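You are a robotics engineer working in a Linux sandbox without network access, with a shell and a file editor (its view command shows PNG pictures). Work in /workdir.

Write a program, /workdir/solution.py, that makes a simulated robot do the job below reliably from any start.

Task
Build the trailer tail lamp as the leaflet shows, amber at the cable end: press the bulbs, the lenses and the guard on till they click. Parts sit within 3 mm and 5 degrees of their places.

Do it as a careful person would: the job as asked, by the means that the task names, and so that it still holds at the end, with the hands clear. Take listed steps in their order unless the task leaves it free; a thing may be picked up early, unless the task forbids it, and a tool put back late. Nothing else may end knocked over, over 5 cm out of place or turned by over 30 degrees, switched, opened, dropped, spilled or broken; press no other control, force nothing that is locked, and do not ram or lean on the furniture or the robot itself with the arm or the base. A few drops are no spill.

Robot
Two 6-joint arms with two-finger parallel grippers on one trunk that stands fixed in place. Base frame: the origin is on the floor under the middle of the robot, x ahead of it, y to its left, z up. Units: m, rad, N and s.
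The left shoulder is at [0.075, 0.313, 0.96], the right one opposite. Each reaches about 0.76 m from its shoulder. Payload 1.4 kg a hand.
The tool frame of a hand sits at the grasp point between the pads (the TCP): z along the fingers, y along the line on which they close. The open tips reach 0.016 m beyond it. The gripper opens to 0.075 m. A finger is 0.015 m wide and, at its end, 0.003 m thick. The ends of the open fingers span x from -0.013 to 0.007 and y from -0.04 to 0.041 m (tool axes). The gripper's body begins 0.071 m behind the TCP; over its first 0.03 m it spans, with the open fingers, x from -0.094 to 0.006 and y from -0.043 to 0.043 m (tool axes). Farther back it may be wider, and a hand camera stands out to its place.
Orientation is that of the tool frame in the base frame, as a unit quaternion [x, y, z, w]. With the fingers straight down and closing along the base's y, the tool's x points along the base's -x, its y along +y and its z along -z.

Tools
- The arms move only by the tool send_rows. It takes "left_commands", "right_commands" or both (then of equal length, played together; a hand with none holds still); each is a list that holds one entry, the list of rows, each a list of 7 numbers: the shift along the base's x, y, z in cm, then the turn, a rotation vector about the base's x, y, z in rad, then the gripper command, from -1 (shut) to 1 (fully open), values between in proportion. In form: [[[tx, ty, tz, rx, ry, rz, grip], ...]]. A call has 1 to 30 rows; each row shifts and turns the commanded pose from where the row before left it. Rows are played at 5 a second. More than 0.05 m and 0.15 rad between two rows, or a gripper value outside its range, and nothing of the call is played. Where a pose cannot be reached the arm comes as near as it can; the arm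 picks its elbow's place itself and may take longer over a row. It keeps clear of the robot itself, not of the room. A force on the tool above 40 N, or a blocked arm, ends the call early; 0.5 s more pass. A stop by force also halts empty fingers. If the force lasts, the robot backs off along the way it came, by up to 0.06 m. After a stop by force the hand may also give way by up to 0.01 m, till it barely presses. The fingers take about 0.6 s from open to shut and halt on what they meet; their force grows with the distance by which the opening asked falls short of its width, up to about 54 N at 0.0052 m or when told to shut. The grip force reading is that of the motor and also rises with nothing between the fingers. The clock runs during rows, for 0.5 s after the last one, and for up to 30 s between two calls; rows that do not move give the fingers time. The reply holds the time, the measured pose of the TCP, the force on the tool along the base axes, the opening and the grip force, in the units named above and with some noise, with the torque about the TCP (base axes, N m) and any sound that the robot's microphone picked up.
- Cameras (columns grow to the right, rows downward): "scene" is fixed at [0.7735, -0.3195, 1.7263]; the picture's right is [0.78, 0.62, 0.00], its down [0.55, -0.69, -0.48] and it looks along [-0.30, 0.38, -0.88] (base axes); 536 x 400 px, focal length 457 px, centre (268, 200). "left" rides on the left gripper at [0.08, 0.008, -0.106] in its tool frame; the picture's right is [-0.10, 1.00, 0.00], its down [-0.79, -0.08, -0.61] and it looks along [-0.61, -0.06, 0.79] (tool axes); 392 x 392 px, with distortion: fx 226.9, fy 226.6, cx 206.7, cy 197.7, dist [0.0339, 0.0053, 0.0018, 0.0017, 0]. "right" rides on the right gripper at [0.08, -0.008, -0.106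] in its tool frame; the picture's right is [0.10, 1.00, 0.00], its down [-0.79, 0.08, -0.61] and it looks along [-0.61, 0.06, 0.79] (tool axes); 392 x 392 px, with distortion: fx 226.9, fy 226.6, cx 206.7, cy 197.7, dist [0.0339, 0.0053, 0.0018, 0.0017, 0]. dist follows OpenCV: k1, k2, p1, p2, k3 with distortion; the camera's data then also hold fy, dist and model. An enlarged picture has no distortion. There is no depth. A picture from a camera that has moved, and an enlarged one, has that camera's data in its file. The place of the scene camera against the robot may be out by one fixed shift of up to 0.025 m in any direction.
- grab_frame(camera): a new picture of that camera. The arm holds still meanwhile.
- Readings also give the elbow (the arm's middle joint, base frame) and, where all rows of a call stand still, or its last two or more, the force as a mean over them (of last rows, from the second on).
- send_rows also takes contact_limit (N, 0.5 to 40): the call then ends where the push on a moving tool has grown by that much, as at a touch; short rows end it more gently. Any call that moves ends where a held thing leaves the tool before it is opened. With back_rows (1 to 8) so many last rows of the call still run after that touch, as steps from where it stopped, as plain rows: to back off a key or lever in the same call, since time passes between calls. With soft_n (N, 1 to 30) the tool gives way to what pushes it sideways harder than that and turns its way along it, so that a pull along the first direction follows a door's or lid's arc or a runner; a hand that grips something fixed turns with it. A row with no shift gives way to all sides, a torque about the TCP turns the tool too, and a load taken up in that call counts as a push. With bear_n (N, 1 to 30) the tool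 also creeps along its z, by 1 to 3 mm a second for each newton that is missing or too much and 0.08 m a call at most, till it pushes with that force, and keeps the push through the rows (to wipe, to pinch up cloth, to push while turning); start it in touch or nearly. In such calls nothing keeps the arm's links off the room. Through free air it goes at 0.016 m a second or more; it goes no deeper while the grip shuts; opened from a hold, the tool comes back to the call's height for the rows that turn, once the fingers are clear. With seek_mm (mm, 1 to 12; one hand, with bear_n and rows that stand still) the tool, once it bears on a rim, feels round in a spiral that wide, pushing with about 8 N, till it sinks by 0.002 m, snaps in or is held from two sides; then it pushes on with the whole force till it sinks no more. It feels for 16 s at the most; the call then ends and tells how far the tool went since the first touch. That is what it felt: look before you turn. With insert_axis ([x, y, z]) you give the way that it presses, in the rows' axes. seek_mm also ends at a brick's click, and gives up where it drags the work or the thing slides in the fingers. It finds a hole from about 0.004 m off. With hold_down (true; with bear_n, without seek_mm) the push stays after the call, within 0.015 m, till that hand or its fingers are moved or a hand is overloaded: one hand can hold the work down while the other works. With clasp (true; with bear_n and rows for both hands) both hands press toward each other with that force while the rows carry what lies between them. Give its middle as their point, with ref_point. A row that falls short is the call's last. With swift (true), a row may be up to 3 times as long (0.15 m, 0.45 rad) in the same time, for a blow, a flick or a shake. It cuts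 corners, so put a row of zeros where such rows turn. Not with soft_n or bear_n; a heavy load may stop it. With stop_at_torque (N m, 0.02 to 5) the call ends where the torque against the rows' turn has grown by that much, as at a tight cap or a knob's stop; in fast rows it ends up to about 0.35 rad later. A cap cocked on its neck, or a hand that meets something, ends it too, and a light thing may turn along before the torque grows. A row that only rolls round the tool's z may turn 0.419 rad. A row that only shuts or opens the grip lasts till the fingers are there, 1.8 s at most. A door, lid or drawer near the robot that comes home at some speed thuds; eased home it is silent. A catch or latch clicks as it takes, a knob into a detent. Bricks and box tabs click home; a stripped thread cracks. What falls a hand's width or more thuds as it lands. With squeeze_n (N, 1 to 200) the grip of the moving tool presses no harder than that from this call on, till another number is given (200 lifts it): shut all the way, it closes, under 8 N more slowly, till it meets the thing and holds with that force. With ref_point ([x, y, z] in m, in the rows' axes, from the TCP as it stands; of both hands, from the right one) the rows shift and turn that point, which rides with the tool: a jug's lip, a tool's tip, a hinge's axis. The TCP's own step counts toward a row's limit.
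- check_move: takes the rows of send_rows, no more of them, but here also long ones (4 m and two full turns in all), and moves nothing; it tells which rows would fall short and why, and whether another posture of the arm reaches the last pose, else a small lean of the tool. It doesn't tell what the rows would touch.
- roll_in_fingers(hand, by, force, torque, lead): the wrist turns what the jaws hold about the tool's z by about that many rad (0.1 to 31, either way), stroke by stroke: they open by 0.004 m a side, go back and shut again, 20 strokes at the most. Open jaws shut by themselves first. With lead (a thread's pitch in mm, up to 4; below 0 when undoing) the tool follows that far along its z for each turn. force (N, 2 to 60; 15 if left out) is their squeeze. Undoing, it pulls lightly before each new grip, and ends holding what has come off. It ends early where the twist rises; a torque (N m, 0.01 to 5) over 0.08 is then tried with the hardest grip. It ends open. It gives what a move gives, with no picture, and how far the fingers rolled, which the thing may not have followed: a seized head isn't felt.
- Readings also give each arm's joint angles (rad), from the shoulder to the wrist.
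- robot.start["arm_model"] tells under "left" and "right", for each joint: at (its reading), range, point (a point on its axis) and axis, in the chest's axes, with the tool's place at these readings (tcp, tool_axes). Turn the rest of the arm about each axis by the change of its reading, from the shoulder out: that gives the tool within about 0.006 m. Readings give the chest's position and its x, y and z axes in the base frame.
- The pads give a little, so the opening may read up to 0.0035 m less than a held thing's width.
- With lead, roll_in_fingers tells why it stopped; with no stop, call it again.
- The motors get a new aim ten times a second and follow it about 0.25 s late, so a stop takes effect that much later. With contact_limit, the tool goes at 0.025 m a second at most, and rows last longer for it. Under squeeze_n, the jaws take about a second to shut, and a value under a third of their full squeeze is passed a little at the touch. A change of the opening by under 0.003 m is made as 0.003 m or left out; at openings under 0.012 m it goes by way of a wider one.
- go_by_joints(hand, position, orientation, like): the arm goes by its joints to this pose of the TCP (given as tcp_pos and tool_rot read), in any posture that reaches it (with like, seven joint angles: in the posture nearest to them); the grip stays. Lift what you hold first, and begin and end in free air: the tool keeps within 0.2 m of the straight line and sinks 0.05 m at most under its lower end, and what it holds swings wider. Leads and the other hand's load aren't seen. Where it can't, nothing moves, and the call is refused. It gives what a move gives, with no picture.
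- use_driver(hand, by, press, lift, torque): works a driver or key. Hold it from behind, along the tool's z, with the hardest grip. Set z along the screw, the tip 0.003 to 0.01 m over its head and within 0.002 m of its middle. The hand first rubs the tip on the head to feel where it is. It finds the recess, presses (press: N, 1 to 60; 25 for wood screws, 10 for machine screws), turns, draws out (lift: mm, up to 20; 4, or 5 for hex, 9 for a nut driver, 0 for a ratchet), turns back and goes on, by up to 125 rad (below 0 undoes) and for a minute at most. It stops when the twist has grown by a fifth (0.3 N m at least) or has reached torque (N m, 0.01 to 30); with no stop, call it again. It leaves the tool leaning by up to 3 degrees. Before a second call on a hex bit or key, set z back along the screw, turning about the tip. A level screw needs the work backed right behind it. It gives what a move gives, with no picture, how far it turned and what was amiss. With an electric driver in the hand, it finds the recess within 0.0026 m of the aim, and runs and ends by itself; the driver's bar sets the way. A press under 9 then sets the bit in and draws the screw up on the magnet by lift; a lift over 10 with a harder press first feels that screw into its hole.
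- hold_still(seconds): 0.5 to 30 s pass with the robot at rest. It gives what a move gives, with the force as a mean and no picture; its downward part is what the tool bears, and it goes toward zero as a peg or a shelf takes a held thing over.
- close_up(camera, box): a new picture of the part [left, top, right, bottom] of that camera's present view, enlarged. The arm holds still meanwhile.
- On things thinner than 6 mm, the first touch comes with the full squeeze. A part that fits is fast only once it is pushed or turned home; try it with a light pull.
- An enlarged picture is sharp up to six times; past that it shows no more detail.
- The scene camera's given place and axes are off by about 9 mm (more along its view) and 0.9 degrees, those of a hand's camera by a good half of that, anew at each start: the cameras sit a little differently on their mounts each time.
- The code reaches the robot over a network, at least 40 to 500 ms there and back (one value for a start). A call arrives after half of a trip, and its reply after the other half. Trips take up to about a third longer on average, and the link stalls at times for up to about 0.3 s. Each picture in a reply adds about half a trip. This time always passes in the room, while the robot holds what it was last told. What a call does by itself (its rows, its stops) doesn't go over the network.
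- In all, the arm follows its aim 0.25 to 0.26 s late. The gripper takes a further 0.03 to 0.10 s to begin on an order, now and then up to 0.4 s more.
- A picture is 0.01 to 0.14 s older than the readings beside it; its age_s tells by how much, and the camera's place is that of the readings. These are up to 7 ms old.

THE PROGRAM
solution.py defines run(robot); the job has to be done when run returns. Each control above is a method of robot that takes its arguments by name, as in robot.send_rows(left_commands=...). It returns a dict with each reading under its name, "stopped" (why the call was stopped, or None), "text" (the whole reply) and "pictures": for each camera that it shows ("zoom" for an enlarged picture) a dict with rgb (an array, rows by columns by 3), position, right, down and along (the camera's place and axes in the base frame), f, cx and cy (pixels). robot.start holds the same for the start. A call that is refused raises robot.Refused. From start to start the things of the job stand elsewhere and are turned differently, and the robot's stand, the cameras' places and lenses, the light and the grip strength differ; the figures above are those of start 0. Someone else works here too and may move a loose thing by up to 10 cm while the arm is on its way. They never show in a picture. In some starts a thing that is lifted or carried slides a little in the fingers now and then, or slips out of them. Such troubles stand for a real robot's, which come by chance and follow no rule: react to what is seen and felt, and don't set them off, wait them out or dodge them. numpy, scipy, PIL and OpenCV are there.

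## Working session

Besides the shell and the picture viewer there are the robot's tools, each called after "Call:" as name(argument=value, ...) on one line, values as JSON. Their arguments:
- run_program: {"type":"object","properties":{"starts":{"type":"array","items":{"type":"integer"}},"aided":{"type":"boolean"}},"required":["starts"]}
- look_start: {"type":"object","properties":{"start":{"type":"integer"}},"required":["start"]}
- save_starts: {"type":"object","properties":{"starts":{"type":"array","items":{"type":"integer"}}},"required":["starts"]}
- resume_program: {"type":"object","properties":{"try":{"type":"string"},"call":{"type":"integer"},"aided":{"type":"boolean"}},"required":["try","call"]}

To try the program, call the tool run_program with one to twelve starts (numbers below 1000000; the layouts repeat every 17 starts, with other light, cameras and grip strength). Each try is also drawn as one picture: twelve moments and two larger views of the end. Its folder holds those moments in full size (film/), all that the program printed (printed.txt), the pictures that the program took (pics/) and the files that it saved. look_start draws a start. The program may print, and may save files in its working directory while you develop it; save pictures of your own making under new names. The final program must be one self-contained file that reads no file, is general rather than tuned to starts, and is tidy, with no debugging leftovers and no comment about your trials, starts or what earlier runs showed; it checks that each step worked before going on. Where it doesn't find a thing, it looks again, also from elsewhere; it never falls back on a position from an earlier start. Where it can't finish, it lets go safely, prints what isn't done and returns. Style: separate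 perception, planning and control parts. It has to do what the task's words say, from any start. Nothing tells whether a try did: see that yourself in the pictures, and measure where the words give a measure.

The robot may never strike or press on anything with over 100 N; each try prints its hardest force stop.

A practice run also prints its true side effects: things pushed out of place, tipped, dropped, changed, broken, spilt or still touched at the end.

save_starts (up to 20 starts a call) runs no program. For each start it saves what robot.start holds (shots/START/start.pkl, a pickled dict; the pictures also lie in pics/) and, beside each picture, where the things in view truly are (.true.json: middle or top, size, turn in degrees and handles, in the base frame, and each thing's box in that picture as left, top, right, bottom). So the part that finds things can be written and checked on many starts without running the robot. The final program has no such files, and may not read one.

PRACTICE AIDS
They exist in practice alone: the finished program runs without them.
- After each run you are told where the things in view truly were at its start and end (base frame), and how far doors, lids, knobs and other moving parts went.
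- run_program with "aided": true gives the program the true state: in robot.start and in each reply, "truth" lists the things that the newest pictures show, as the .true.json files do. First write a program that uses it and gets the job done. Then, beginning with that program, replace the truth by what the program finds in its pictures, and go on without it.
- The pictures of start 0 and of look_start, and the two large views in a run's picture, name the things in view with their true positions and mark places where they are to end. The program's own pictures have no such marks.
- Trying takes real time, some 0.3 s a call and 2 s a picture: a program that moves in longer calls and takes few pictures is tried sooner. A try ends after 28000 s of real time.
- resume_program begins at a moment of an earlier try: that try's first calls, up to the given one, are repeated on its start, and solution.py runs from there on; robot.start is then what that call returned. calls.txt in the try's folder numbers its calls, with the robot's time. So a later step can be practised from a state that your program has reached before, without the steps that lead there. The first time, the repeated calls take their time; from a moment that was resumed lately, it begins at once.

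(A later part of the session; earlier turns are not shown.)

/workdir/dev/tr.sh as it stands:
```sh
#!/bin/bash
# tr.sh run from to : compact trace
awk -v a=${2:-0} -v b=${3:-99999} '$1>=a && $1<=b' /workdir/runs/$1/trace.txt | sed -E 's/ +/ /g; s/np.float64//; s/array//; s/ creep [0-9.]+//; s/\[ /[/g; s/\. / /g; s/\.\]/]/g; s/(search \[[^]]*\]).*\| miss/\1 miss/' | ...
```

Call:
run_program(starts=[35,36,38,41,44,45,46,48,49,50])

```text
start 35: the program ran to its end; ended at 1608 s after 689 calls; force stops 0; side effects: none; picture: runs/030_start35/film.png
truly, at the start (base frame, m): tail lamp housing middle [0.38, -0.26, 0.757], turned -90.0 degrees; reflector middle [0.611, -0.034, 0.751], turned -84.0 degrees; reflector middle [0.495, 0.183, 0.751], turned 17.0 degrees; reflector middle [0.385, 0.023, 0.751], turned -139.0 degrees; reflector middle [0.546, 0.043, 0.751], turned -126.0 degrees; amber bulb middle [0.221, -0.308, 0.75], turned 55.0 degrees; amber lens middle [0.269, -0.526, 0.763], turned 44.0 degrees; clear bulb middle [0.292, -0.164, 0.75], turned -170.0 degrees; red lens middle [0.394, -0.639, 0.763], turned 19.0 degrees; clear bulb middle [0.252, -0.443, 0.75], turned -70.0 degrees; red lens middle [0.405, -0.537, 0.763], turned 84.0 degrees; clear bulb middle [0.199, -0.215, 0.75], turned 89.0 degrees; white lens middle [0.533, -0.516, 0.763], turned -148.0 degrees; stone guard middle [0.501, -0.304, 0.771], turned 94.0 degrees; end cover middle [0.385, 0.655, 0.755], turned -90.0 degrees
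truly, at the end (base frame, m): tail lamp housing middle [0.38, -0.26, 0.757], turned -90.0 degrees; reflector middle [0.38, -0.381, 0.769], turned -138.0 degrees; amber bulb middle [0.38, -0.178, 0.778], turned 141.0 degrees; amber lens middle [0.38, -0.178, 0.785], turned 65.0 degrees; clear bulb middle [0.38, -0.382, 0.778], turned -142.0 degrees; red lens middle [0.38, -0.246, 0.785], turned -120.0 degrees; clear bulb middle [0.38, -0.246, 0.778], turned 101.0 degrees; red lens middle [0.38, -0.314, 0.785], turned 111.0 degrees; clear bulb middle [0.38, -0.314, 0.778], turned 140.0 degrees; white lens middle [0.38, -0.382, 0.785], turned -110.0 degrees; stone guard middle [0.38, -0.28, 0.789], turned 90.0 degrees; end cover middle [0.385, 0.655, 0.755], turned -90.0 degrees; field yoke middle [0.4, 0.765, 0.774], turned -90.0 degrees
Setback: the bulb did not go into its seat
The lamp is built.

start 36: the program ran to its end; ended at 1444 s after 616 calls; force stops 0; side effects: none; picture: runs/030_start36/film.png
truly, at the start (base frame, m): tail lamp housing middle [0.462, 0.031, 0.757], turned -39.0 degrees; reflector middle [0.498, 0.253, 0.751], turned -170.0 degrees; reflector middle [0.27, 0.227, 0.751], turned 33.0 degrees; reflector middle [0.403, 0.344, 0.751], turned 153.0 degrees; reflector middle [0.205, 0.407, 0.751], turned 121.0 degrees; amber bulb middle [0.346, -0.14, 0.75], turned -71.0 degrees; amber lens middle [0.665, -0.339, 0.763], turned 102.0 degrees; clear bulb middle [0.244, -0.031, 0.75], turned -76.0 degrees; red lens middle [0.792, -0.136, 0.763], turned 136.0 degrees; clear bulb middle [0.512, -0.184, 0.75], turned 163.0 degrees; red lens middle [0.64, -0.14, 0.763], turned -73.0 degrees; clear bulb middle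 [0.405, -0.033, 0.75], turned 37.0 degrees; white lens middle [0.701, 0.052, 0.763], turned -4.0 degrees; stone guard middle [0.545, 0.098, 0.771], turned -45.0 degrees; leaflet middle [0.72, 0.272, 0.873], turned -40.0 degrees
truly, at the end (base frame, m): tail lamp housing middle [0.454, 0.044, 0.757], turned -38.0 degrees; reflector middle [0.497, 0.011, 0.769], turned 89.0 degrees; reflector middle [0.551, -0.031, 0.769], turned 55.0 degrees; amber lens middle [0.389, 0.094, 0.785], turned 143.0 degrees; clear bulb middle [0.497, 0.011, 0.778], turned 158.0 degrees; red lens middle [0.814, -0.136, 0.763], turned 137.0 degrees; red lens middle [0.443, 0.053, 0.785], turned -87.0 degrees; clear bulb middle [0.551, -0.031, 0.778], turned -170.0 degrees; white lens middle [0.701, 0.052, 0.763], turned -4.0 degrees; stone guard middle [0.559, 0.037, 0.771], turned -45.0 degrees
Setback: the bulb did not go into its seat
Setback: the right arm does not reach that far
Setback: the fingers missed the lens
Setback: no lens for this place can be taken
Setback: no lens for this place can be taken
Setback: no lens for this place can be taken
Setback: no lens for this place can be taken
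Setback: no lens for this place can be taken
Setback: no lens for this place can be taken
Setback: no lens for this place can be taken
Not done: red lens, clear lens, guard

start 38: the program ran to its end; ended at 1514 s after 629 calls; force stops 0; side effects: none; picture: runs/030_start38/film.png
truly, at the start (base frame, m): tail lamp housing middle [0.384, -0.282, 0.757], turned -84.0 degrees; reflector middle [0.501, 0.16, 0.751], turned -48.0 degrees; reflector middle [0.374, -0.057, 0.751], turned 100.0 degrees; reflector middle [0.473, 0.04, 0.751], turned -111.0 degrees; reflector middle [0.556, 0.077, 0.751], turned 80.0 degrees; amber bulb middle [0.205, -0.314, 0.75], turned 155.0 degrees; amber lens middle [0.318, -0.56, 0.763], turned 180.0 degrees; clear bulb middle [0.237, -0.07, 0.75], turned 108.0 degrees; red lens middle [0.486, -0.565, 0.763], turned 94.0 degrees; clear bulb middle [0.238, -0.43, 0.75], turned -65.0 degrees; red lens middle [0.524, -0.399, 0.763], turned -71.0 degrees; clear bulb middle [0.206, -0.263, 0.75], turned 114.0 degrees; white lens middle [0.621, -0.473, 0.763], turned 154.0 degrees; stone guard middle [0.516, -0.194, 0.771], turned -80.0 degrees; end cover middle [0.385, 0.655, 0.755], turned -90.0 degrees
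truly, at the end (base frame, m): tail lamp housing middle [0.384, -0.282, 0.757], turned -84.0 degrees; reflector middle [0.39, -0.336, 0.769], turned 165.0 degrees; reflector middle [0.376, -0.2, 0.769], turned -96.0 degrees; reflector middle [0.382, -0.268, 0.769], turned 148.0 degrees; reflector middle [0.396, -0.403, 0.769], turned -40.0 degrees; amber bulb middle [0.376, -0.201, 0.778], turned 115.0 degrees; amber lens middle [0.376, -0.201, 0.785], turned -176.0 degrees; red lens middle [0.39, -0.336, 0.785], turned 144.0 degrees; clear bulb middle [0.39, -0.336, 0.778], turned 115.0 degrees; red lens middle [0.383, -0.268, 0.785], turned -60.0 degrees; clear bulb middle [0.397, -0.403, 0.778], turned -159.0 degrees; white lens middle [0.397, -0.403, 0.785], turned 60.0 degrees; stone guard middle [0.386, -0.302, 0.789], turned -84.0 degrees
Setback: the fingers missed the reflector
Setback: the bulb did not go into its seat
The lamp is built.

start 41: the program ran to its end; ended at 831 s after 319 calls; force stops 0; side effects: none; picture: runs/030_start41/film.png
truly, at the start (base frame, m): tail lamp housing middle [0.38, -0.26, 0.757], turned -90.0 degrees; reflector middle [0.186, -0.331, 0.751], turned -128.0 degrees; reflector middle [0.483, 0.003, 0.751], turned -17.0 degrees; reflector middle [0.636, -0.028, 0.751], turned 146.0 degrees; reflector middle [0.577, -0.101, 0.751], turned -172.0 degrees; amber bulb middle [0.265, -0.308, 0.765], turned -90.0 degrees; amber lens middle [0.281, -0.541, 0.763], turned 122.0 degrees; clear bulb middle [0.3, -0.207, 0.751], turned -115.0 degrees; red lens middle [0.587, -0.636, 0.763], turned -96.0 degrees; clear bulb middle [0.299, -0.412, 0.75], turned -149.0 degrees; red lens middle [0.494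, -0.607, 0.763], turned -26.0 degrees; clear bulb middle [0.265, -0.252, 0.765], turned -90.0 degrees; white lens middle [0.598, -0.522, 0.763], turned -128.0 degrees; stone guard middle [0.52, -0.316, 0.771], turned 80.0 degrees
truly, at the end (base frame, m): tail lamp housing middle [0.38, -0.26, 0.757], turned -90.0 degrees; reflector middle [0.186, -0.331, 0.751], turned -128.0 degrees; reflector middle [0.379, -0.178, 0.769], turned -105.0 degrees; reflector middle [0.379, -0.246, 0.769], turned 52.0 degrees; reflector middle [0.379, -0.314, 0.769], turned 37.0 degrees; amber bulb middle [0.265, -0.308, 0.765], turned -90.0 degrees; amber lens middle [0.291, -0.527, 0.763], turned 107.0 degrees; clear bulb middle [0.3, -0.207, 0.751], turned -115.0 degrees; red lens middle [0.587, -0.636, 0.763], turned -96.0 degrees; clear bulb middle [0.299, -0.412, 0.75], turned -149.0 degrees; red lens middle [0.494, -0.607, 0.763], turned -26.0 degrees; clear bulb middle [0.265, -0.252, 0.765], turned -90.0 degrees; white lens middle [0.598, -0.522, 0.763], turned -128.0 degrees; stone guard middle [0.52, -0.316, 0.771], turned 80.0 degrees; end cover middle [0.385, 0.655, 0.755], turned -90.0 degrees
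Setback: the right hand's pictures of the housing disagree
Setback: no reflector for this place can be taken
Setback: no reflector for this place can be taken
Setback: no reflector for this place can be taken
Setback: the fingers missed the reflector
Setback: no reflector for this place can be taken
Setback: no reflector for this place can be taken
Setback: no reflector for this place can be taken
Setback: no reflector for this place can be taken
Not done: reflector, amber bulb, clear bulb, clear bulb, clear bulb, amber lens, red lens, red lens, clear lens, guard

start 44: the program ran to its end; ended at 1404 s after 632 calls; force stops 0; side effects: none; picture: runs/030_start44/film.png
truly, at the start (base frame, m): tail lamp housing middle [0.392, -0.243, 0.757], turned -89.0 degrees; reflector middle [0.588, -0.296, 0.751], turned -100.0 degrees; reflector middle [0.275, -0.114, 0.751], turned 42.0 degrees; reflector middle [0.44, -0.011, 0.751], turned -6.0 degrees; reflector middle [0.564, 0.035, 0.751], turned 139.0 degrees; amber bulb middle [0.305, -0.302, 0.75], turned -30.0 degrees; amber lens middle [0.38, -0.607, 0.763], turned -67.0 degrees; clear bulb middle [0.308, -0.19, 0.75], turned 135.0 degrees; red lens middle [0.386, -0.712, 0.763], turned 126.0 degrees; clear bulb middle [0.325, -0.462, 0.75], turned 135.0 degrees; red lens middle [0.476, -0.528, 0.763], turned -82.0 degrees; clear bulb middle [0.265, -0.252, 0.765], turned -90.0 degrees; white lens middle [0.652, -0.476, 0.763], turned -110.0 degrees; stone guard middle [0.501, -0.285, 0.771], turned -87.0 degrees
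truly, at the end (base frame, m): tail lamp housing middle [0.392, -0.243, 0.757], turned -89.0 degrees; reflector middle [0.394, -0.297, 0.769], turned -180.0 degrees; reflector middle [0.392, -0.229, 0.769], turned -141.0 degrees; reflector middle [0.39, -0.161, 0.769], turned -38.0 degrees; reflector middle [0.395, -0.365, 0.769], turned 27.0 degrees; amber bulb middle [0.39, -0.161, 0.778], turned 104.0 degrees; amber lens middle [0.39, -0.161, 0.785], turned -78.0 degrees; clear bulb middle [0.395, -0.365, 0.778], turned -155.0 degrees; red lens middle [0.394, -0.297, 0.785], turned 23.0 degrees; red lens middle [0.392, -0.229, 0.785], turned 135.0 degrees; clear bulb middle [0.392, -0.229, 0.778], turned 89.0 degrees; white lens middle [0.395, -0.365, 0.785], turned -68.0 degrees; stone guard middle [0.393, -0.263, 0.789], turned -89.0 degrees
Setback: the fingers missed the bulb
Setback: the bulb did not go into its seat
Setback: the right hand does not come to rest where it should
Setback: the right arm was stopped: out of reach
The lamp is built.

start 45: the program ran to its end; ended at 1541 s after 706 calls; force stops 0; side effects: none; picture: runs/030_start45/film.png
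truly, at the start (base frame, m): tail lamp housing middle [0.39, -0.287, 0.757], turned -85.0 degrees; reflector middle [0.345, -0.055, 0.751], turned -58.0 degrees; reflector middle [0.524, 0.103, 0.751], turned -148.0 degrees; reflector middle [0.342, 0.046, 0.751], turned 156.0 degrees; reflector middle [0.548, -0.095, 0.751], turned 17.0 degrees; amber bulb middle [0.223, -0.331, 0.751], turned 63.0 degrees; amber lens middle [0.316, -0.671, 0.763], turned -102.0 degrees; clear bulb middle [0.265, -0.196, 0.765], turned -90.0 degrees; red lens middle [0.471, -0.646, 0.763], turned 110.0 degrees; clear bulb middle [0.268, -0.466, 0.75], turned 154.0 degrees; red lens middle [0.256, -0.585, 0.763], turned 28.0 degrees; clear bulb middle [0.209, -0.275, 0.75], turned -130.0 degrees; white lens middle [0.425, -0.558, 0.763], turned 9.0 degrees; stone guard middle [0.546, -0.32, 0.771], turned -103.0 degrees
truly, at the end (base frame, m): tail lamp housing middle [0.392, -0.287, 0.757], turned -85.0 degrees; reflector middle [0.396, -0.34, 0.769], turned -47.0 degrees; amber bulb middle [0.384, -0.205, 0.778], turned 147.0 degrees; amber lens middle [0.384, -0.205, 0.785], turned -86.0 degrees; clear bulb middle [0.39, -0.273, 0.778], turned 85.0 degrees; red lens middle [0.396, -0.341, 0.785], turned 94.0 degrees; clear bulb middle [0.402, -0.409, 0.778], turned 168.0 degrees; red lens middle [0.39, -0.273, 0.785], turned 8.0 degrees; clear bulb middle [0.396, -0.341, 0.778], turned 142.0 degrees; white lens middle [0.402, -0.409, 0.785], turned -105.0 degrees; stone guard middle [0.544, -0.317, 0.771], turned -89.0 degrees
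Setback: the bulb did not go into its seat
Setback: the guard did not go into its seat
Setback: the guard did not go into its seat
Setback: the guard did not go into its seat
Setback: the guard did not go into its seat
Setback: the guard did not go into its seat
Setback: the guard did not go into its seat
Setback: the guard did not go into its seat
Not done: guard

start 46: the program ran to its end; ended at 2575 s after 944 calls; force stops 0; side effects: none; picture: runs/030_start46/film.png
truly, at the start (base frame, m): tail lamp housing middle [0.389, 0.088, 0.757], turned -49.0 degrees; reflector middle [0.276, 0.498, 0.751], turned -124.0 degrees; reflector middle [0.411, 0.342, 0.751], turned -2.0 degrees; reflector middle [0.614, 0.158, 0.751], turned -133.0 degrees; reflector middle [0.343, 0.397, 0.751], turned -5.0 degrees; amber bulb middle [0.334, -0.03, 0.765], turned -45.0 degrees; amber lens middle [0.647, -0.291, 0.763], turned 78.0 degrees; red lens middle [0.774, -0.198, 0.763], turned -46.0 degrees; clear bulb middle [0.432, -0.119, 0.75], turned -73.0 degrees; red lens middle [0.513, -0.156, 0.763], turned -11.0 degrees; clear bulb middle [0.258, 0.091, 0.75], turned 33.0 degrees; white lens middle [0.571, -0.071, 0.763], turned 42.0 degrees; stone guard middle [0.489, 0.143, 0.771], turned -42.0 degrees; leaflet middle [0.611, 0.381, 0.873], turned -45.0 degrees
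truly, at the end (base frame, m): tail lamp housing middle [0.389, 0.088, 0.757], turned -49.0 degrees; reflector middle [0.424, 0.047, 0.769], turned 64.0 degrees; reflector middle [0.335, 0.148, 0.769], turned 6.0 degrees; reflector middle [0.47, -0.004, 0.769], turned -129.0 degrees; reflector middle [0.38, 0.099, 0.769], turned -3.0 degrees; amber bulb middle [0.335, 0.149, 0.778], turned -113.0 degrees; amber lens middle [0.647, -0.291, 0.763], turned 78.0 degrees; clear bulb middle [0.425, 0.047, 0.778], turned 152.0 degrees; red lens middle [0.774, -0.198, 0.763], turned -46.0 degrees; clear bulb middle [0.38, 0.098, 0.778], turned -150.0 degrees; red lens middle [0.513, -0.156, 0.763], turned -11.0 degrees; clear bulb middle [0.303, 0.101, 0.76], turned -82.0 degrees; white lens middle [0.571, -0.071, 0.763], turned 42.0 degrees; stone guard middle [0.489, 0.143, 0.771], turned -42.0 degrees; carb cleaner can middle [0.219, 0.87, 0.838], turned -36.0 degrees
Setback: the left arm was stopped: stopped in row 1 (left hand): the held thing left the tool; the commanded pose is now the measured one
Setback: no bulb for this place can be taken
Setback: no bulb for this place can be taken
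Setback: no bulb for this place can be taken
Setback: no bulb for this place can be taken
Setback: no bulb for this place can be taken
Setback: no bulb for this place can be taken
Setback: no bulb for this place can be taken
Not done: clear bulb, amber lens, red lens, red lens, clear lens, guard

start 48: the program ran to its end; ended at 2066 s after 872 calls; force stops 1, the hardest at 40 N; side effects: none; picture: runs/030_start48/film.png
truly, at the start (base frame, m): tail lamp housing middle [0.458, 0.097, 0.757], turned -49.0 degrees; reflector middle [0.442, 0.446, 0.751], turned 116.0 degrees; reflector middle [0.31, 0.288, 0.751], turned 82.0 degrees; reflector middle [0.401, 0.355, 0.751], turned -97.0 degrees; reflector middle [0.234, 0.338, 0.751], turned -56.0 degrees; amber bulb middle [0.357, -0.072, 0.75], turned 122.0 degrees; amber lens middle [0.608, -0.167, 0.763], turned -44.0 degrees; clear bulb middle [0.215, 0.127, 0.75], turned -168.0 degrees; red lens middle [0.738, -0.175, 0.763], turned 172.0 degrees; clear bulb middle [0.445, -0.07, 0.765], turned -45.0 degrees; red lens middle [0.634, -0.082, 0.763], turned 50.0 degrees; clear bulb middle [0.285, -0.012, 0.751], turned -113.0 degrees; white lens middle [0.721, 0.03, 0.763], turned -33.0 degrees; stone guard middle [0.556, 0.181, 0.771], turned -44.0 degrees; leaflet middle [0.779, 0.224, 0.873], turned -54.0 degrees
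truly, at the end (base frame, m): tail lamp housing middle [0.459, 0.096, 0.757], turned -49.0 degrees; reflector middle [0.538, 0.004, 0.769], turned 164.0 degrees; amber lens middle [0.405, 0.158, 0.785], turned -110.0 degrees; clear bulb middle [0.539, 0.004, 0.778], turned 152.0 degrees; red lens middle [0.494, 0.055, 0.785], turned -89.0 degrees; red lens middle [0.45, 0.107, 0.785], turned -24.0 degrees; white lens middle [0.539, 0.004, 0.785], turned 137.0 degrees; stone guard middle [0.472, 0.081, 0.789], turned -49.0 degrees; carb cleaner can middle [0.29, 0.87, 0.838], turned -36.0 degrees
Setback: the left arm was stopped: stopped in row 4 (left hand): the force on the tool passed its limit at 40 N (the readings are from after the stop); the commanded pose is now the measured one
Setback: the fingers missed the lens
Setback: no lens for this place can be taken
Setback: no lens for this place can be taken
Setback: no lens for this place can be taken
The lamp is built.

start 49: the program ran to its end; ended at 4042 s after 1340 calls; force stops 0; side effects: none; picture: runs/030_start49/film.png
truly, at the start (base frame, m): tail lamp housing middle [0.409, 0.072, 0.757], turned 144.0 degrees; reflector middle [0.418, 0.296, 0.751], turned 87.0 degrees; reflector middle [0.211, 0.278, 0.751], turned -11.0 degrees; reflector middle [0.274, 0.47, 0.751], turned -96.0 degrees; reflector middle [0.3, 0.337, 0.751], turned -78.0 degrees; amber bulb middle [0.353, -0.143, 0.75], turned -101.0 degrees; amber lens middle [0.644, -0.146, 0.763], turned 127.0 degrees; clear bulb middle [0.184, 0.066, 0.75], turned 146.0 degrees; red lens middle [0.691, -0.25, 0.763], turned -166.0 degrees; clear bulb middle [0.563, -0.12, 0.75], turned 170.0 degrees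; red lens middle [0.529, -0.192, 0.763], turned 150.0 degrees; clear bulb middle [0.256, -0.052, 0.75], turned -113.0 degrees; white lens middle [0.712, -0.096, 0.763], turned -54.0 degrees; stone guard middle [0.537, 0.118, 0.771], turned -48.0 degrees; leaflet middle [0.694, 0.199, 0.873], turned -41.0 degrees
truly, at the end (base frame, m): tail lamp housing middle [0.41, 0.071, 0.757], turned 144.0 degrees; reflector middle [0.312, 0.144, 0.769], turned -173.0 degrees; amber lens middle [0.476, 0.023, 0.785], turned 107.0 degrees; clear bulb middle [0.311, 0.144, 0.778], turned 96.0 degrees; red lens middle [0.366, 0.104, 0.785], turned 146.0 degrees; red lens middle [0.421, 0.063, 0.785], turned 54.0 degrees; white lens middle [0.311, 0.144, 0.785], turned 39.0 degrees; stone guard middle [0.394, 0.083, 0.789], turned 143.0 degrees; carb cleaner can middle [0.254, 0.834, 0.838], turned -36.0 degrees; brake cleaner can middle [0.174, 0.931, 0.838], turned -50.0 degrees
The lamp is built.

start 50: the program ran to its end; ended at 3889 s after 1413 calls; force stops 0; side effects: none; picture: runs/030_start50/film.png
truly, at the start (base frame, m): tail lamp housing middle [0.386, 0.069, 0.757], turned -48.0 degrees; reflector middle [0.196, 0.088, 0.751], turned -40.0 degrees; reflector middle [0.49, 0.25, 0.751], turned -157.0 degrees; reflector middle [0.208, 0.351, 0.751], turned -148.0 degrees; reflector middle [0.269, 0.288, 0.751], turned -35.0 degrees; amber bulb middle [0.302, -0.078, 0.75], turned -117.0 degrees; amber lens middle [0.635, -0.248, 0.763], turned -119.0 degrees; clear bulb middle [0.246, 0.016, 0.75], turned 117.0 degrees; red lens middle [0.738, -0.206, 0.763], turned -2.0 degrees; clear bulb middle [0.497, -0.143, 0.75],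 turned -138.0 degrees; red lens middle [0.593, -0.086, 0.763], turned 85.0 degrees; clear bulb middle [0.273, -0.038, 0.75], turned -95.0 degrees; white lens middle [0.693, -0.036, 0.763], turned 77.0 degrees; stone guard middle [0.489, 0.117, 0.771], turned -50.0 degrees; leaflet middle [0.655, 0.313, 0.873], turned -40.0 degrees
truly, at the end (base frame, m): tail lamp housing middle [0.385, 0.068, 0.757], turned -47.0 degrees; reflector middle [0.466, -0.021, 0.769], turned 29.0 degrees; amber lens middle [0.329, 0.129, 0.785], turned -116.0 degrees; clear bulb middle [0.467, -0.022, 0.778], turned -143.0 degrees; red lens middle [0.421, 0.028, 0.785], turned 115.0 degrees; red lens middle [0.375, 0.078, 0.785], turned 47.0 degrees; white lens middle [0.467, -0.022, 0.785], turned 33.0 degrees; stone guard middle [0.495, 0.166, 0.762], turned -48.0 degrees; carb cleaner can middle [0.255, 0.834, 0.838], turned -36.0 degrees; brake cleaner can middle [0.175, 0.931, 0.838], turned -50.0 degrees
Setback: the fingers missed the reflector
Setback: the left hand does not come to rest where it should
Setback: the lens did not go into its seat
Setback: the lens did not go into its seat
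Setback: the lens did not go into its seat
Setback: no guard for this place can be taken
Setback: no guard for this place can be taken
Setback: no guard for this place can be taken
Setback: no guard for this place can be taken
Setback: no guard for this place can be taken
Setback: no guard for this place can be taken
Setback: no guard for this place can be taken
Not done: guard
```

```bash
cd /workdir; n=$(grep "FIT guard" runs/030_start45/trace.txt | awk '{print $1}'); W=150 dev/tr.sh 030_start45 $n $((n+45)); echo; n=$(grep "FIT guard" runs/030_start50/trace.txt | awk '{print $1}'); W=150 dev/tr.sh 030_start50 $n $((n+16))
```

```text
 608 === FIT guard 0.0 t=1318
 608 FETCH right cost 0.0 tilt 9 az -14 at [538 -329 740] w 6
 611 fit guard sup 0.84 q 0.88 [2.3 -0.5 0.3] [2 -3 -2]
 618 miss 2.4/3.3 2.7/-5.5 1.5/-4.1 3.1/4.8 1.6/-2.4 1.1/-1.1 |
 618 fit guard sup 0.83 q 0.85 [-0.1 -0 0.5] [1 -0 0]
 623 miss v 0.9/3.6 0.7/1.0 0.9/0.9 0.9/0.9
 623 shut 5.7
 625 fit guard sup 0.88 q 0.88 [-0.8 -0.3 0.1] [-4 -0 -2]
 625 in hand [-1 -0.4 -0.6 -8.5 -7.3 -2.6]
 625 PUT right cost 0.0 tilt 9 az 3 at [388 -314 760] w 6
 627 fit housing sup 0.88 q 0.73 [-0.4 0.7 -0.4] [1 4 1]
 628 fit guard sup 0.90 q 0.90 [0.1 -0 -0 ] [3 1 4]
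 628 in hand [-1 -0.4 -0.6 -8.5 -7.3 -2.6]
 631 miss 4.5/5.5 1.1/-0.5 |
 631 fit guard sup 0.68 q 0.72 [-2.2 2.5 -2.7] [7 -6 8]
 631 fit guard sup 0.83 q 0.81 [-7 -3.9 -2.7] [-12 62 -6]
 631 in hand [0 0 0 0 0 0]
 634 miss 2.0/-0.6 0.7/0.1 |
 634 fit guard sup 0.78 q 0.78 [-0.1 0.2 -0 ] [3 2 4]
 634 fit guard sup 0.78 q 0.78 [-0.1 0.2 -0 ] [3 2 5]
 634 in hand [0 0 0 0 0 0]
 638 miss v 2.0/13.1(-1,1,11N) 2.1/12.8(-1,0,15N) 2.4/12.5(-4,-0,16N) 2.4/12.5(-4,-0,16N)
 638 !!! SETBACK the guard did not go into its seat
 638 PUT right cost 1.1 tilt 14 az 4 at [387 -314 760] w 6
 640 fit housing sup 0.86 q 0.76 [-0.1 0.2 -0.5] [2 4 0]
 641 fit guard sup 0.73 q 0.76 [-0.5 -0.3 0.6] [-8 -6 4]
 641 fit guard sup 0.72 q 0.75 [-0.6 -0.3 0.7] [-8 -6 4]
 641 in hand [-0.8 -0.3 0.8 -6.8 5.8 6.2]
 645 miss 2.1/3.9 1.7/-1.0 1.1/1.4 |
 645 fit guard sup 0.80 q 0.79 [0.3 -0.4 -0.5] [0 9 4]
 645 fit guard sup 0.79 q 0.79 [0.4 -0.4 -0.5] [0 8 4]
 645 in hand [-0.8 -0.3 0.8 -6.8 5.8 6.2]
 647 miss v 4.2/14.5(-0,2,12N) 4.2/14.5(-0,2,12N)
 647 !!! SETBACK the guard did not go into its seat
 647 PUT right cost 2.3 tilt 14 az 4 at [387 -314 760] w 6
 649 fit housing sup 0.87 q 0.76 [0.2 -0.2 -0.6] [1 4 -0]
 650 fit guard sup 0.84 q 0.82 [-1.5 -0.8 -0.3] [-5 35 7]
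 650 in hand [0.1 0.2 0.3 -7.8 -29.5 13.5]
 653 miss 1.5/1.4 1.1/0.4 |
 653 fit guard sup 0.78 q 0.77 [-0.6 -0.1 0.1] [-4 10 -2]
 653 fit guard sup 0.78 q 0.77 [-0.8 -0.1 0.2] [-5 12 -4]
 653 in hand [0.1 0.2 0.3 -7.8 -29.5 13.5]

 762 === FIT guard 0.0 t=2112
 762 FETCH left cost 0.0 tilt 10 az 39 at [492 132 740] w 6
 768 fit guard sup 0.24 q 0.23 [9.1 18.1 6.2] [-5 5 26]
 768 !!! LOST guard [492 132.5 740 ]
 774 search [497 150 760] miss ['guard'] cpu 2
```

```bash
cd /workdir; wc -l src/*.py; ls runs | tail -12; cat build.sh; cat dev/tr.sh
```

```text
    17 src/p0_head.py
   143 src/p1_geometry.py
   123 src/p2_kinematics.py
   302 src/p3a_camera.py
   157 src/p3b_shapes.py
    98 src/p3c_parts.py
   175 src/p3d_bench.py
   167 src/p4a_room.py
   301 src/p4b_planner.py
   184 src/p5a_arm.py
   161 src/p5b_scout.py
   250 src/p5c_fitter.py
    39 src/p6_job.py
  2117 total
028_start47
029_start34
030_start35
030_start36
030_start38
030_start41
030_start44
030_start45
030_start46
030_start48
030_start49
030_start50
#!/bin/bash
# build.sh [final | RUN CALL [PARTS]]
cd /workdir; cat src/p*.py > solution.py; [ "$1" = final ] || cat dev/trace.py >> solution.py
[ -n "$2" ] && printf '_CK = "%s"; _PARTS = %s\n' "$(cat runs/$1/ck/$2)" ${3:-99} >> solution.py
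python3 -c "import solution" && wc -l solution.py
#!/bin/bash
# tr.sh run from to : compact trace
awk -v a=${2:-0} -v b=${3:-99999} '$1>=a && $1<=b' /workdir/runs/$1/trace.txt | sed -E 's/ +/ /g; s/np.float64//; s/array//; s/ creep [0-9.]+//; s/\[ /[/g; s/\. / /g; s/\.\]/]/g; s/(search \[[^]]*\]).*\| miss/\1 miss/' | uniq | cut -c1-${W:-170}
```

```bash
cd /workdir; cat src/p5c_fitter.py src/p6_job.py
```

```text
# ======================================================================================================
# Control, 3: handling the parts
# ======================================================================================================

FINGERTIPS = [(0, 0, FINGER[0, 0])]


class Fitter:
    """Brings one part after the other to its seat. Each step ends early if what it sees calls for a new plan."""
    MOST_STEPS, MOST_REPEATS = 40, 7
    NUDGES = (0, 0, 0.0012, -0.0012, 0.0022, -0.0022)   # of the aim, towards the camera's side, after each refusal
    APPROACH = 0.028        # the height above a grip at which the hand is lined up

    def __init__(self, scout):
        self.scout, self.bench, self.planner = scout, scout.bench, scout.planner
        self.move = None        # the last one begun
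        self.placed = None      # the part that is on its seat but not yet known to be home
        self.clicks = 0         # how many had been heard when it went in
        self.refusals = 0       # how often the present part would not go in
        self.replans = 0        # how often a plan was given up since the fingers last shut or opened

    @property
    def carrier(self):
        return next((arm for arm in self.scout.arms.values() if arm.load), None)

    def fit(self, shape, colour, x):
        """Fits a part at x along the housing; tells whether it is home."""
        method, setbacks, doubts, self.refusals = METHODS[shape], Counter(), 0, 0
        seat, release = pose(at=(x, 0, method.seat)), pose(at=(x, 0, method.release))
        for _ in range(self.MOST_STEPS):
            try:
                if self.carrier:
                    self.deliver(self.carrier, seat, release)
                elif self.placed is None:
                    self.fetch(shape, colour, release)
                    doubts = 0
                elif doubts >= 2:
                    self.take_back()
                else:
                    home = self.press(seat) if method.presses else self.inspect(seat)
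                    if home:
                        self.placed = None
                        return True
                    doubts += home is not None
            except Setback as setback:
                self.recover(setback)
                setbacks[str(setback)] += 1
                if max(setbacks.values()) >= self.MOST_REPEATS:
                    break
        return False

    def recover(self, setback):
        print("Setback:", setback)
        arm = self.carrier
        if arm and arm.width < arm.load.hold.width - 0.004 and (arm.load.part.shape is not BULB or arm.width < 0.019):
            arm.load.part.pose = arm.tcp @ inverse(arm.load.tcp)
            self.bench.lose(arm.load.part)
            arm.load = None
            arm.open(FULL_OPENING / 2)
        elif self.move:
            self.planner.failures.append((self.move.side, self.move.tcp))
        self.move = None

    def strayed(self, planned, found, distance, angle):
        """Whether a pose is too far from its plan. The more plans were given up, the more is put up with."""
        too_far = np.greater(gap(planned, found), np.multiply((distance, angle), max(1, self.replans / 2))).any()
        self.replans += too_far
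        return too_far

    def hover(self, move):
        """Takes the move's arm to its place above the work; None if it had to be calibrated instead."""
        arm = self.scout.arms[move.side]
        if not arm.model.ready:
            return self.scout.calibrate(arm)
        self.move = move
        self.scout.travel(arm, arm.model.joints(lifted(arm.model, move.tcp, RISE)))
        return arm

    def fetch(self, shape, colour, release):
        if not self.bench.stock(shape, colour) or any(part.shape is shape for part in self.bench.lost):
            self.scout.hunt([shape, BLOCK] if shape is BULB else [shape])
            self.bench.lost = []
        parts = self.bench.stock(shape, colour)
        choice = self.planner.fetch(parts, self.bench.housing.pose @ release) if parts else None
        if choice is None:
            for part in parts:
                self.bench.lose(part)
            raise Setback(f"no {shape.name} for this place can be taken")
        part, move = choice
        arm = self.hover(move)
        if arm:
            arm.open(move.hold.opening)
            tcp = self.line_up(arm, part, move)
            if tcp is not None:
                self.grasp(arm, part, move.hold, tcp)

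    def line_up(self, arm, part, move):
        """Brings the open hand above a part, by eye. Gives the pose for the grip; None if the plan no longer fits."""
        planned, colour, aim = part.pose, part.colour, None
        for _ in range(4):
            seen = self.scout.look_at(arm, part)
            if seen is None:
                return self.bench.lose(part)
            part.pose, part.colour = at_rest(part.shape, seen.pose), seen.colour
            if self.strayed(planned, part.pose, 0.006, 0.12) or seen.colour != colour:
                return None
            tcp = seen.pose @ inverse(planned) @ move.tcp
            if aim is not None and gap(tcp, aim)[0] < 0.0015:
                break
            aim = tcp
            arm.settle(tcp, self.APPROACH, FINGERTIPS, 0.001)
        return tcp

    def grasp(self, arm, part, held, tcp):
        method, self.replans = METHODS[part.shape], 0
        sideways, above = arm.lower(tcp, self.APPROACH, 0, FINGERTIPS)
        if sideways < 0.003 and above < 0.003:
            arm.send([shifted(arm.command, 0.004 * UP)])
            arm.shut(method.squeeze)
            if (0.02 if part.shape is BULB else held.width - 0.004) < arm.width < held.width + 0.003:
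                self.bench.loose.remove(part)
                arm.load = Load(part, held, held.tcp @ inverse(tcp) @ arm.tcp, held in method.holds)
            else:
                arm.open(held.opening)
        arm.glide(tcp, 0.004, RISE)
        if arm.load is None:
            raise Setback(f"the fingers missed the {part.shape.name}")
        self.scout.look_in_hand(arm)

    def deliver(self, arm, seat, release):
        load, goal = arm.load, self.bench.housing.pose @ release
        if arm.width < 0.003:
            raise Setback(f"the {load.part.shape.name} is no longer in the hand")
        put = self.planner.put(arm.side, load.part, load.hold, goal)
        if not load.firm or put.cost > Planner.RELAY + 2:
            relay = self.planner.lay_down(arm.side, load.part, load.hold, goal)
            if relay:
                return self.lay_down(relay)
        if put.cost < np.inf:
            return self.insert(put, seat)
        self.set_aside(arm)

    def set_aside(self, arm):
        move = self.planner.set_aside(arm.side, arm.load.part, arm.load.hold)
        if move is None:
            raise Setback(f"there is no place to put the {arm.load.part.shape.name}")
        self.lay_down(move)

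    def let_go(self, arm, tcp, may_lift=False):
        """Opens the hand and takes it up from a working pose. Fingers that are too low could open against a rim."""
        arm.relax()
        height = 0.0
        while may_lift and height < 0.02 and arm.miss(tcp, FINGERTIPS)[1] < -0.001:
            arm.glide(tcp, height, height + 0.003)
            height += 0.003
        arm.open(arm.load.hold.opening if arm.miss(tcp, FINGERTIPS)[1] > -0.0025 else arm.width + 0.005)
        arm.load, self.replans = None, 0
        arm.glide(tcp, max(height, 0.004), RISE)

    def lay_down(self, move):
        arm = self.hover(move)
        self.scout.look_in_hand(arm)
        part, tcp = arm.load.part, move.part @ arm.load.tcp
        if self.strayed(move.tcp, tcp, 0.006, 0.2):
            return
        arm.settle(tcp, 0.015, FINGERTIPS, 0.002)
        arm.lower(tcp, 0.015, -0.001, FINGERTIPS)
        part.pose = at_rest(part.shape, move.part)
        self.bench.loose.append(part)
        self.let_go(arm, tcp)

    def insert(self, move, seat):
        place = inverse(self.bench.housing.pose) @ move.part
        arm = self.hover(move)
        housing = self.scout.look_at_housing(arm)
        if housing is None:
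            return
        load, shape, aim = arm.load, arm.load.part.shape, None
        method, nudge = METHODS[shape], self.NUDGES[self.refusals % len(self.NUDGES)]
        goal = shifted(housing @ place, nudge * unit(move.tcp[:3, 0] * (1, 1, 0)))
        entry = method.entry - method.release
        for _ in range(3):
            self.scout.look_in_hand(arm)
            tcp, feet = goal @ load.tcp, apply(inverse(load.tcp), shape.feet)
            if self.strayed(move.tcp, tcp, 0.01, 0.2):
                return
            if aim is not None and np.abs(apply(aim, feet) - apply(tcp, feet))[:, :2].max() < 0.0012:
                break
            aim = tcp
            arm.settle(tcp, entry, feet, 0.0012 if shape is GUARD else 0.0007)
        self.clicks = self.heard()
        entered = arm.lower(aim, entry, 0, apply(inverse(aim) @ goal, shape.feet), 0.003)[1] < 0.0025
        if entered:
            self.scout.look_in_hand(arm)
            entered = arm.miss(goal @ load.tcp, apply(inverse(load.tcp), shape.feet))[0] < 0.005
        if not entered and self.heard() == self.clicks:
            self.refusals, load.measured = self.refusals + 1, False
            arm.glide(aim, 0, RISE)
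            raise Setback(f"the {shape.name} did not go into its seat")
        self.placed, load.part.pose = load.part, self.bench.housing.pose @ seat
        self.bench.fitted.append((load.part, seat))
        self.let_go(arm, aim, may_lift=self.heard() == self.clicks)

    def heard(self):
        return sum(arm.clicks for arm in self.scout.arms.values())

    def inspect(self, seat):
        """Whether the placed part is seen to sit on its seat; None if the housing had to be found anew."""
        arm = self.scout.arms[self.move.side] if self.move else next(a for a in self.scout.arms.values() if a.model.ready)
        housing = self.scout.look_at_housing(arm)
        if housing is None:
            return None
        seen = self.scout.look_at(arm, self.placed, 0.008)
        return seen is not None and gap(seen.pose, housing @ seat)[0] < 0.005

    def press(self, seat):
        """Presses on the placed part with shut fingers. Whether it clicked; None if nothing was pressed."""
        if self.heard() > self.clicks:
            return True
        move = self.planner.press(self.placed)
        if move is None:
            raise Setback(f"no hand can press the {self.placed.shape.name}")
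        place = inverse(self.bench.housing.pose) @ move.tcp
        arm = self.hover(move)
        housing = arm and self.scout.look_at_housing(arm)
        if housing is None:
            return None
        tcp = housing @ place
        arm.shut(40)
        arm.settle(tcp, 0.014, FINGERTIPS, 0.0008)
        arm.glide(tcp, 0.014, -0.003, step=0.003)
        arm.push(tcp, apply(inverse(move.hold.tcp), UP * self.placed.shape.solids[-1].high[2]))
        arm.glide(tcp, 0, RISE, step=0.008)
        return self.heard() > self.clicks

    def take_back(self):
        """Counts a part that will not go home as loose again, to be taken and put anew."""
        self.bench.fitted.pop()
        self.bench.loose.append(self.placed)
        self.placed = None

    def finish(self):
        """Lays down what is still held and takes both hands clear."""
        for _ in range(4):
            if self.carrier:
                self.set_aside(self.carrier)
        for arm in self.scout.arms.values():
            self.scout.park(arm)


# ======================================================================================================
# The job
# ======================================================================================================

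# The leaflet's steps, each with its parts' colours and places from the cable end on.
STEPS = [(REFLECTOR, [("", x) for x in Housing.WELLS]),
         (BULB, list(zip(("amber", "clear", "clear", "clear"), Housing.WELLS))),
         (LENS, list(zip(("amber", "red", "red", "clear"), Housing.WELLS))),
         (GUARD, [("", 0.0)])]


def persist(step, tries=3):
    """Takes a step till it meets no setback; tells whether it came to that."""
    for _ in range(tries):
        try:
            step()
            return True
        except Setback as setback:
            print("Setback:", setback)
    return False


def run(robot):
    scout = Scout(robot)
    fitter = Fitter(scout)
    to_do = [(shape, colour, x) for shape, parts in STEPS for colour, x in parts]
    if persist(scout.survey):
        for arm in sorted(scout.arms.values(), key=lambda arm: flat_distance(ARM_FOOT[arm.side], scout.bench.housing.middle)):
            persist(lambda: scout.calibrate(arm), tries=2)
        persist(lambda: scout.hunt([shape for shape, _ in STOCK]))
        while to_do and fitter.fit(*to_do[0]):
            to_do.pop(0)
    persist(fitter.finish)
    if to_do:
        print("Not done:", ", ".join(f"{colour} {shape.name}".strip() for shape, colour, _ in to_do))
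    else:
        print("The lamp is built.")
```

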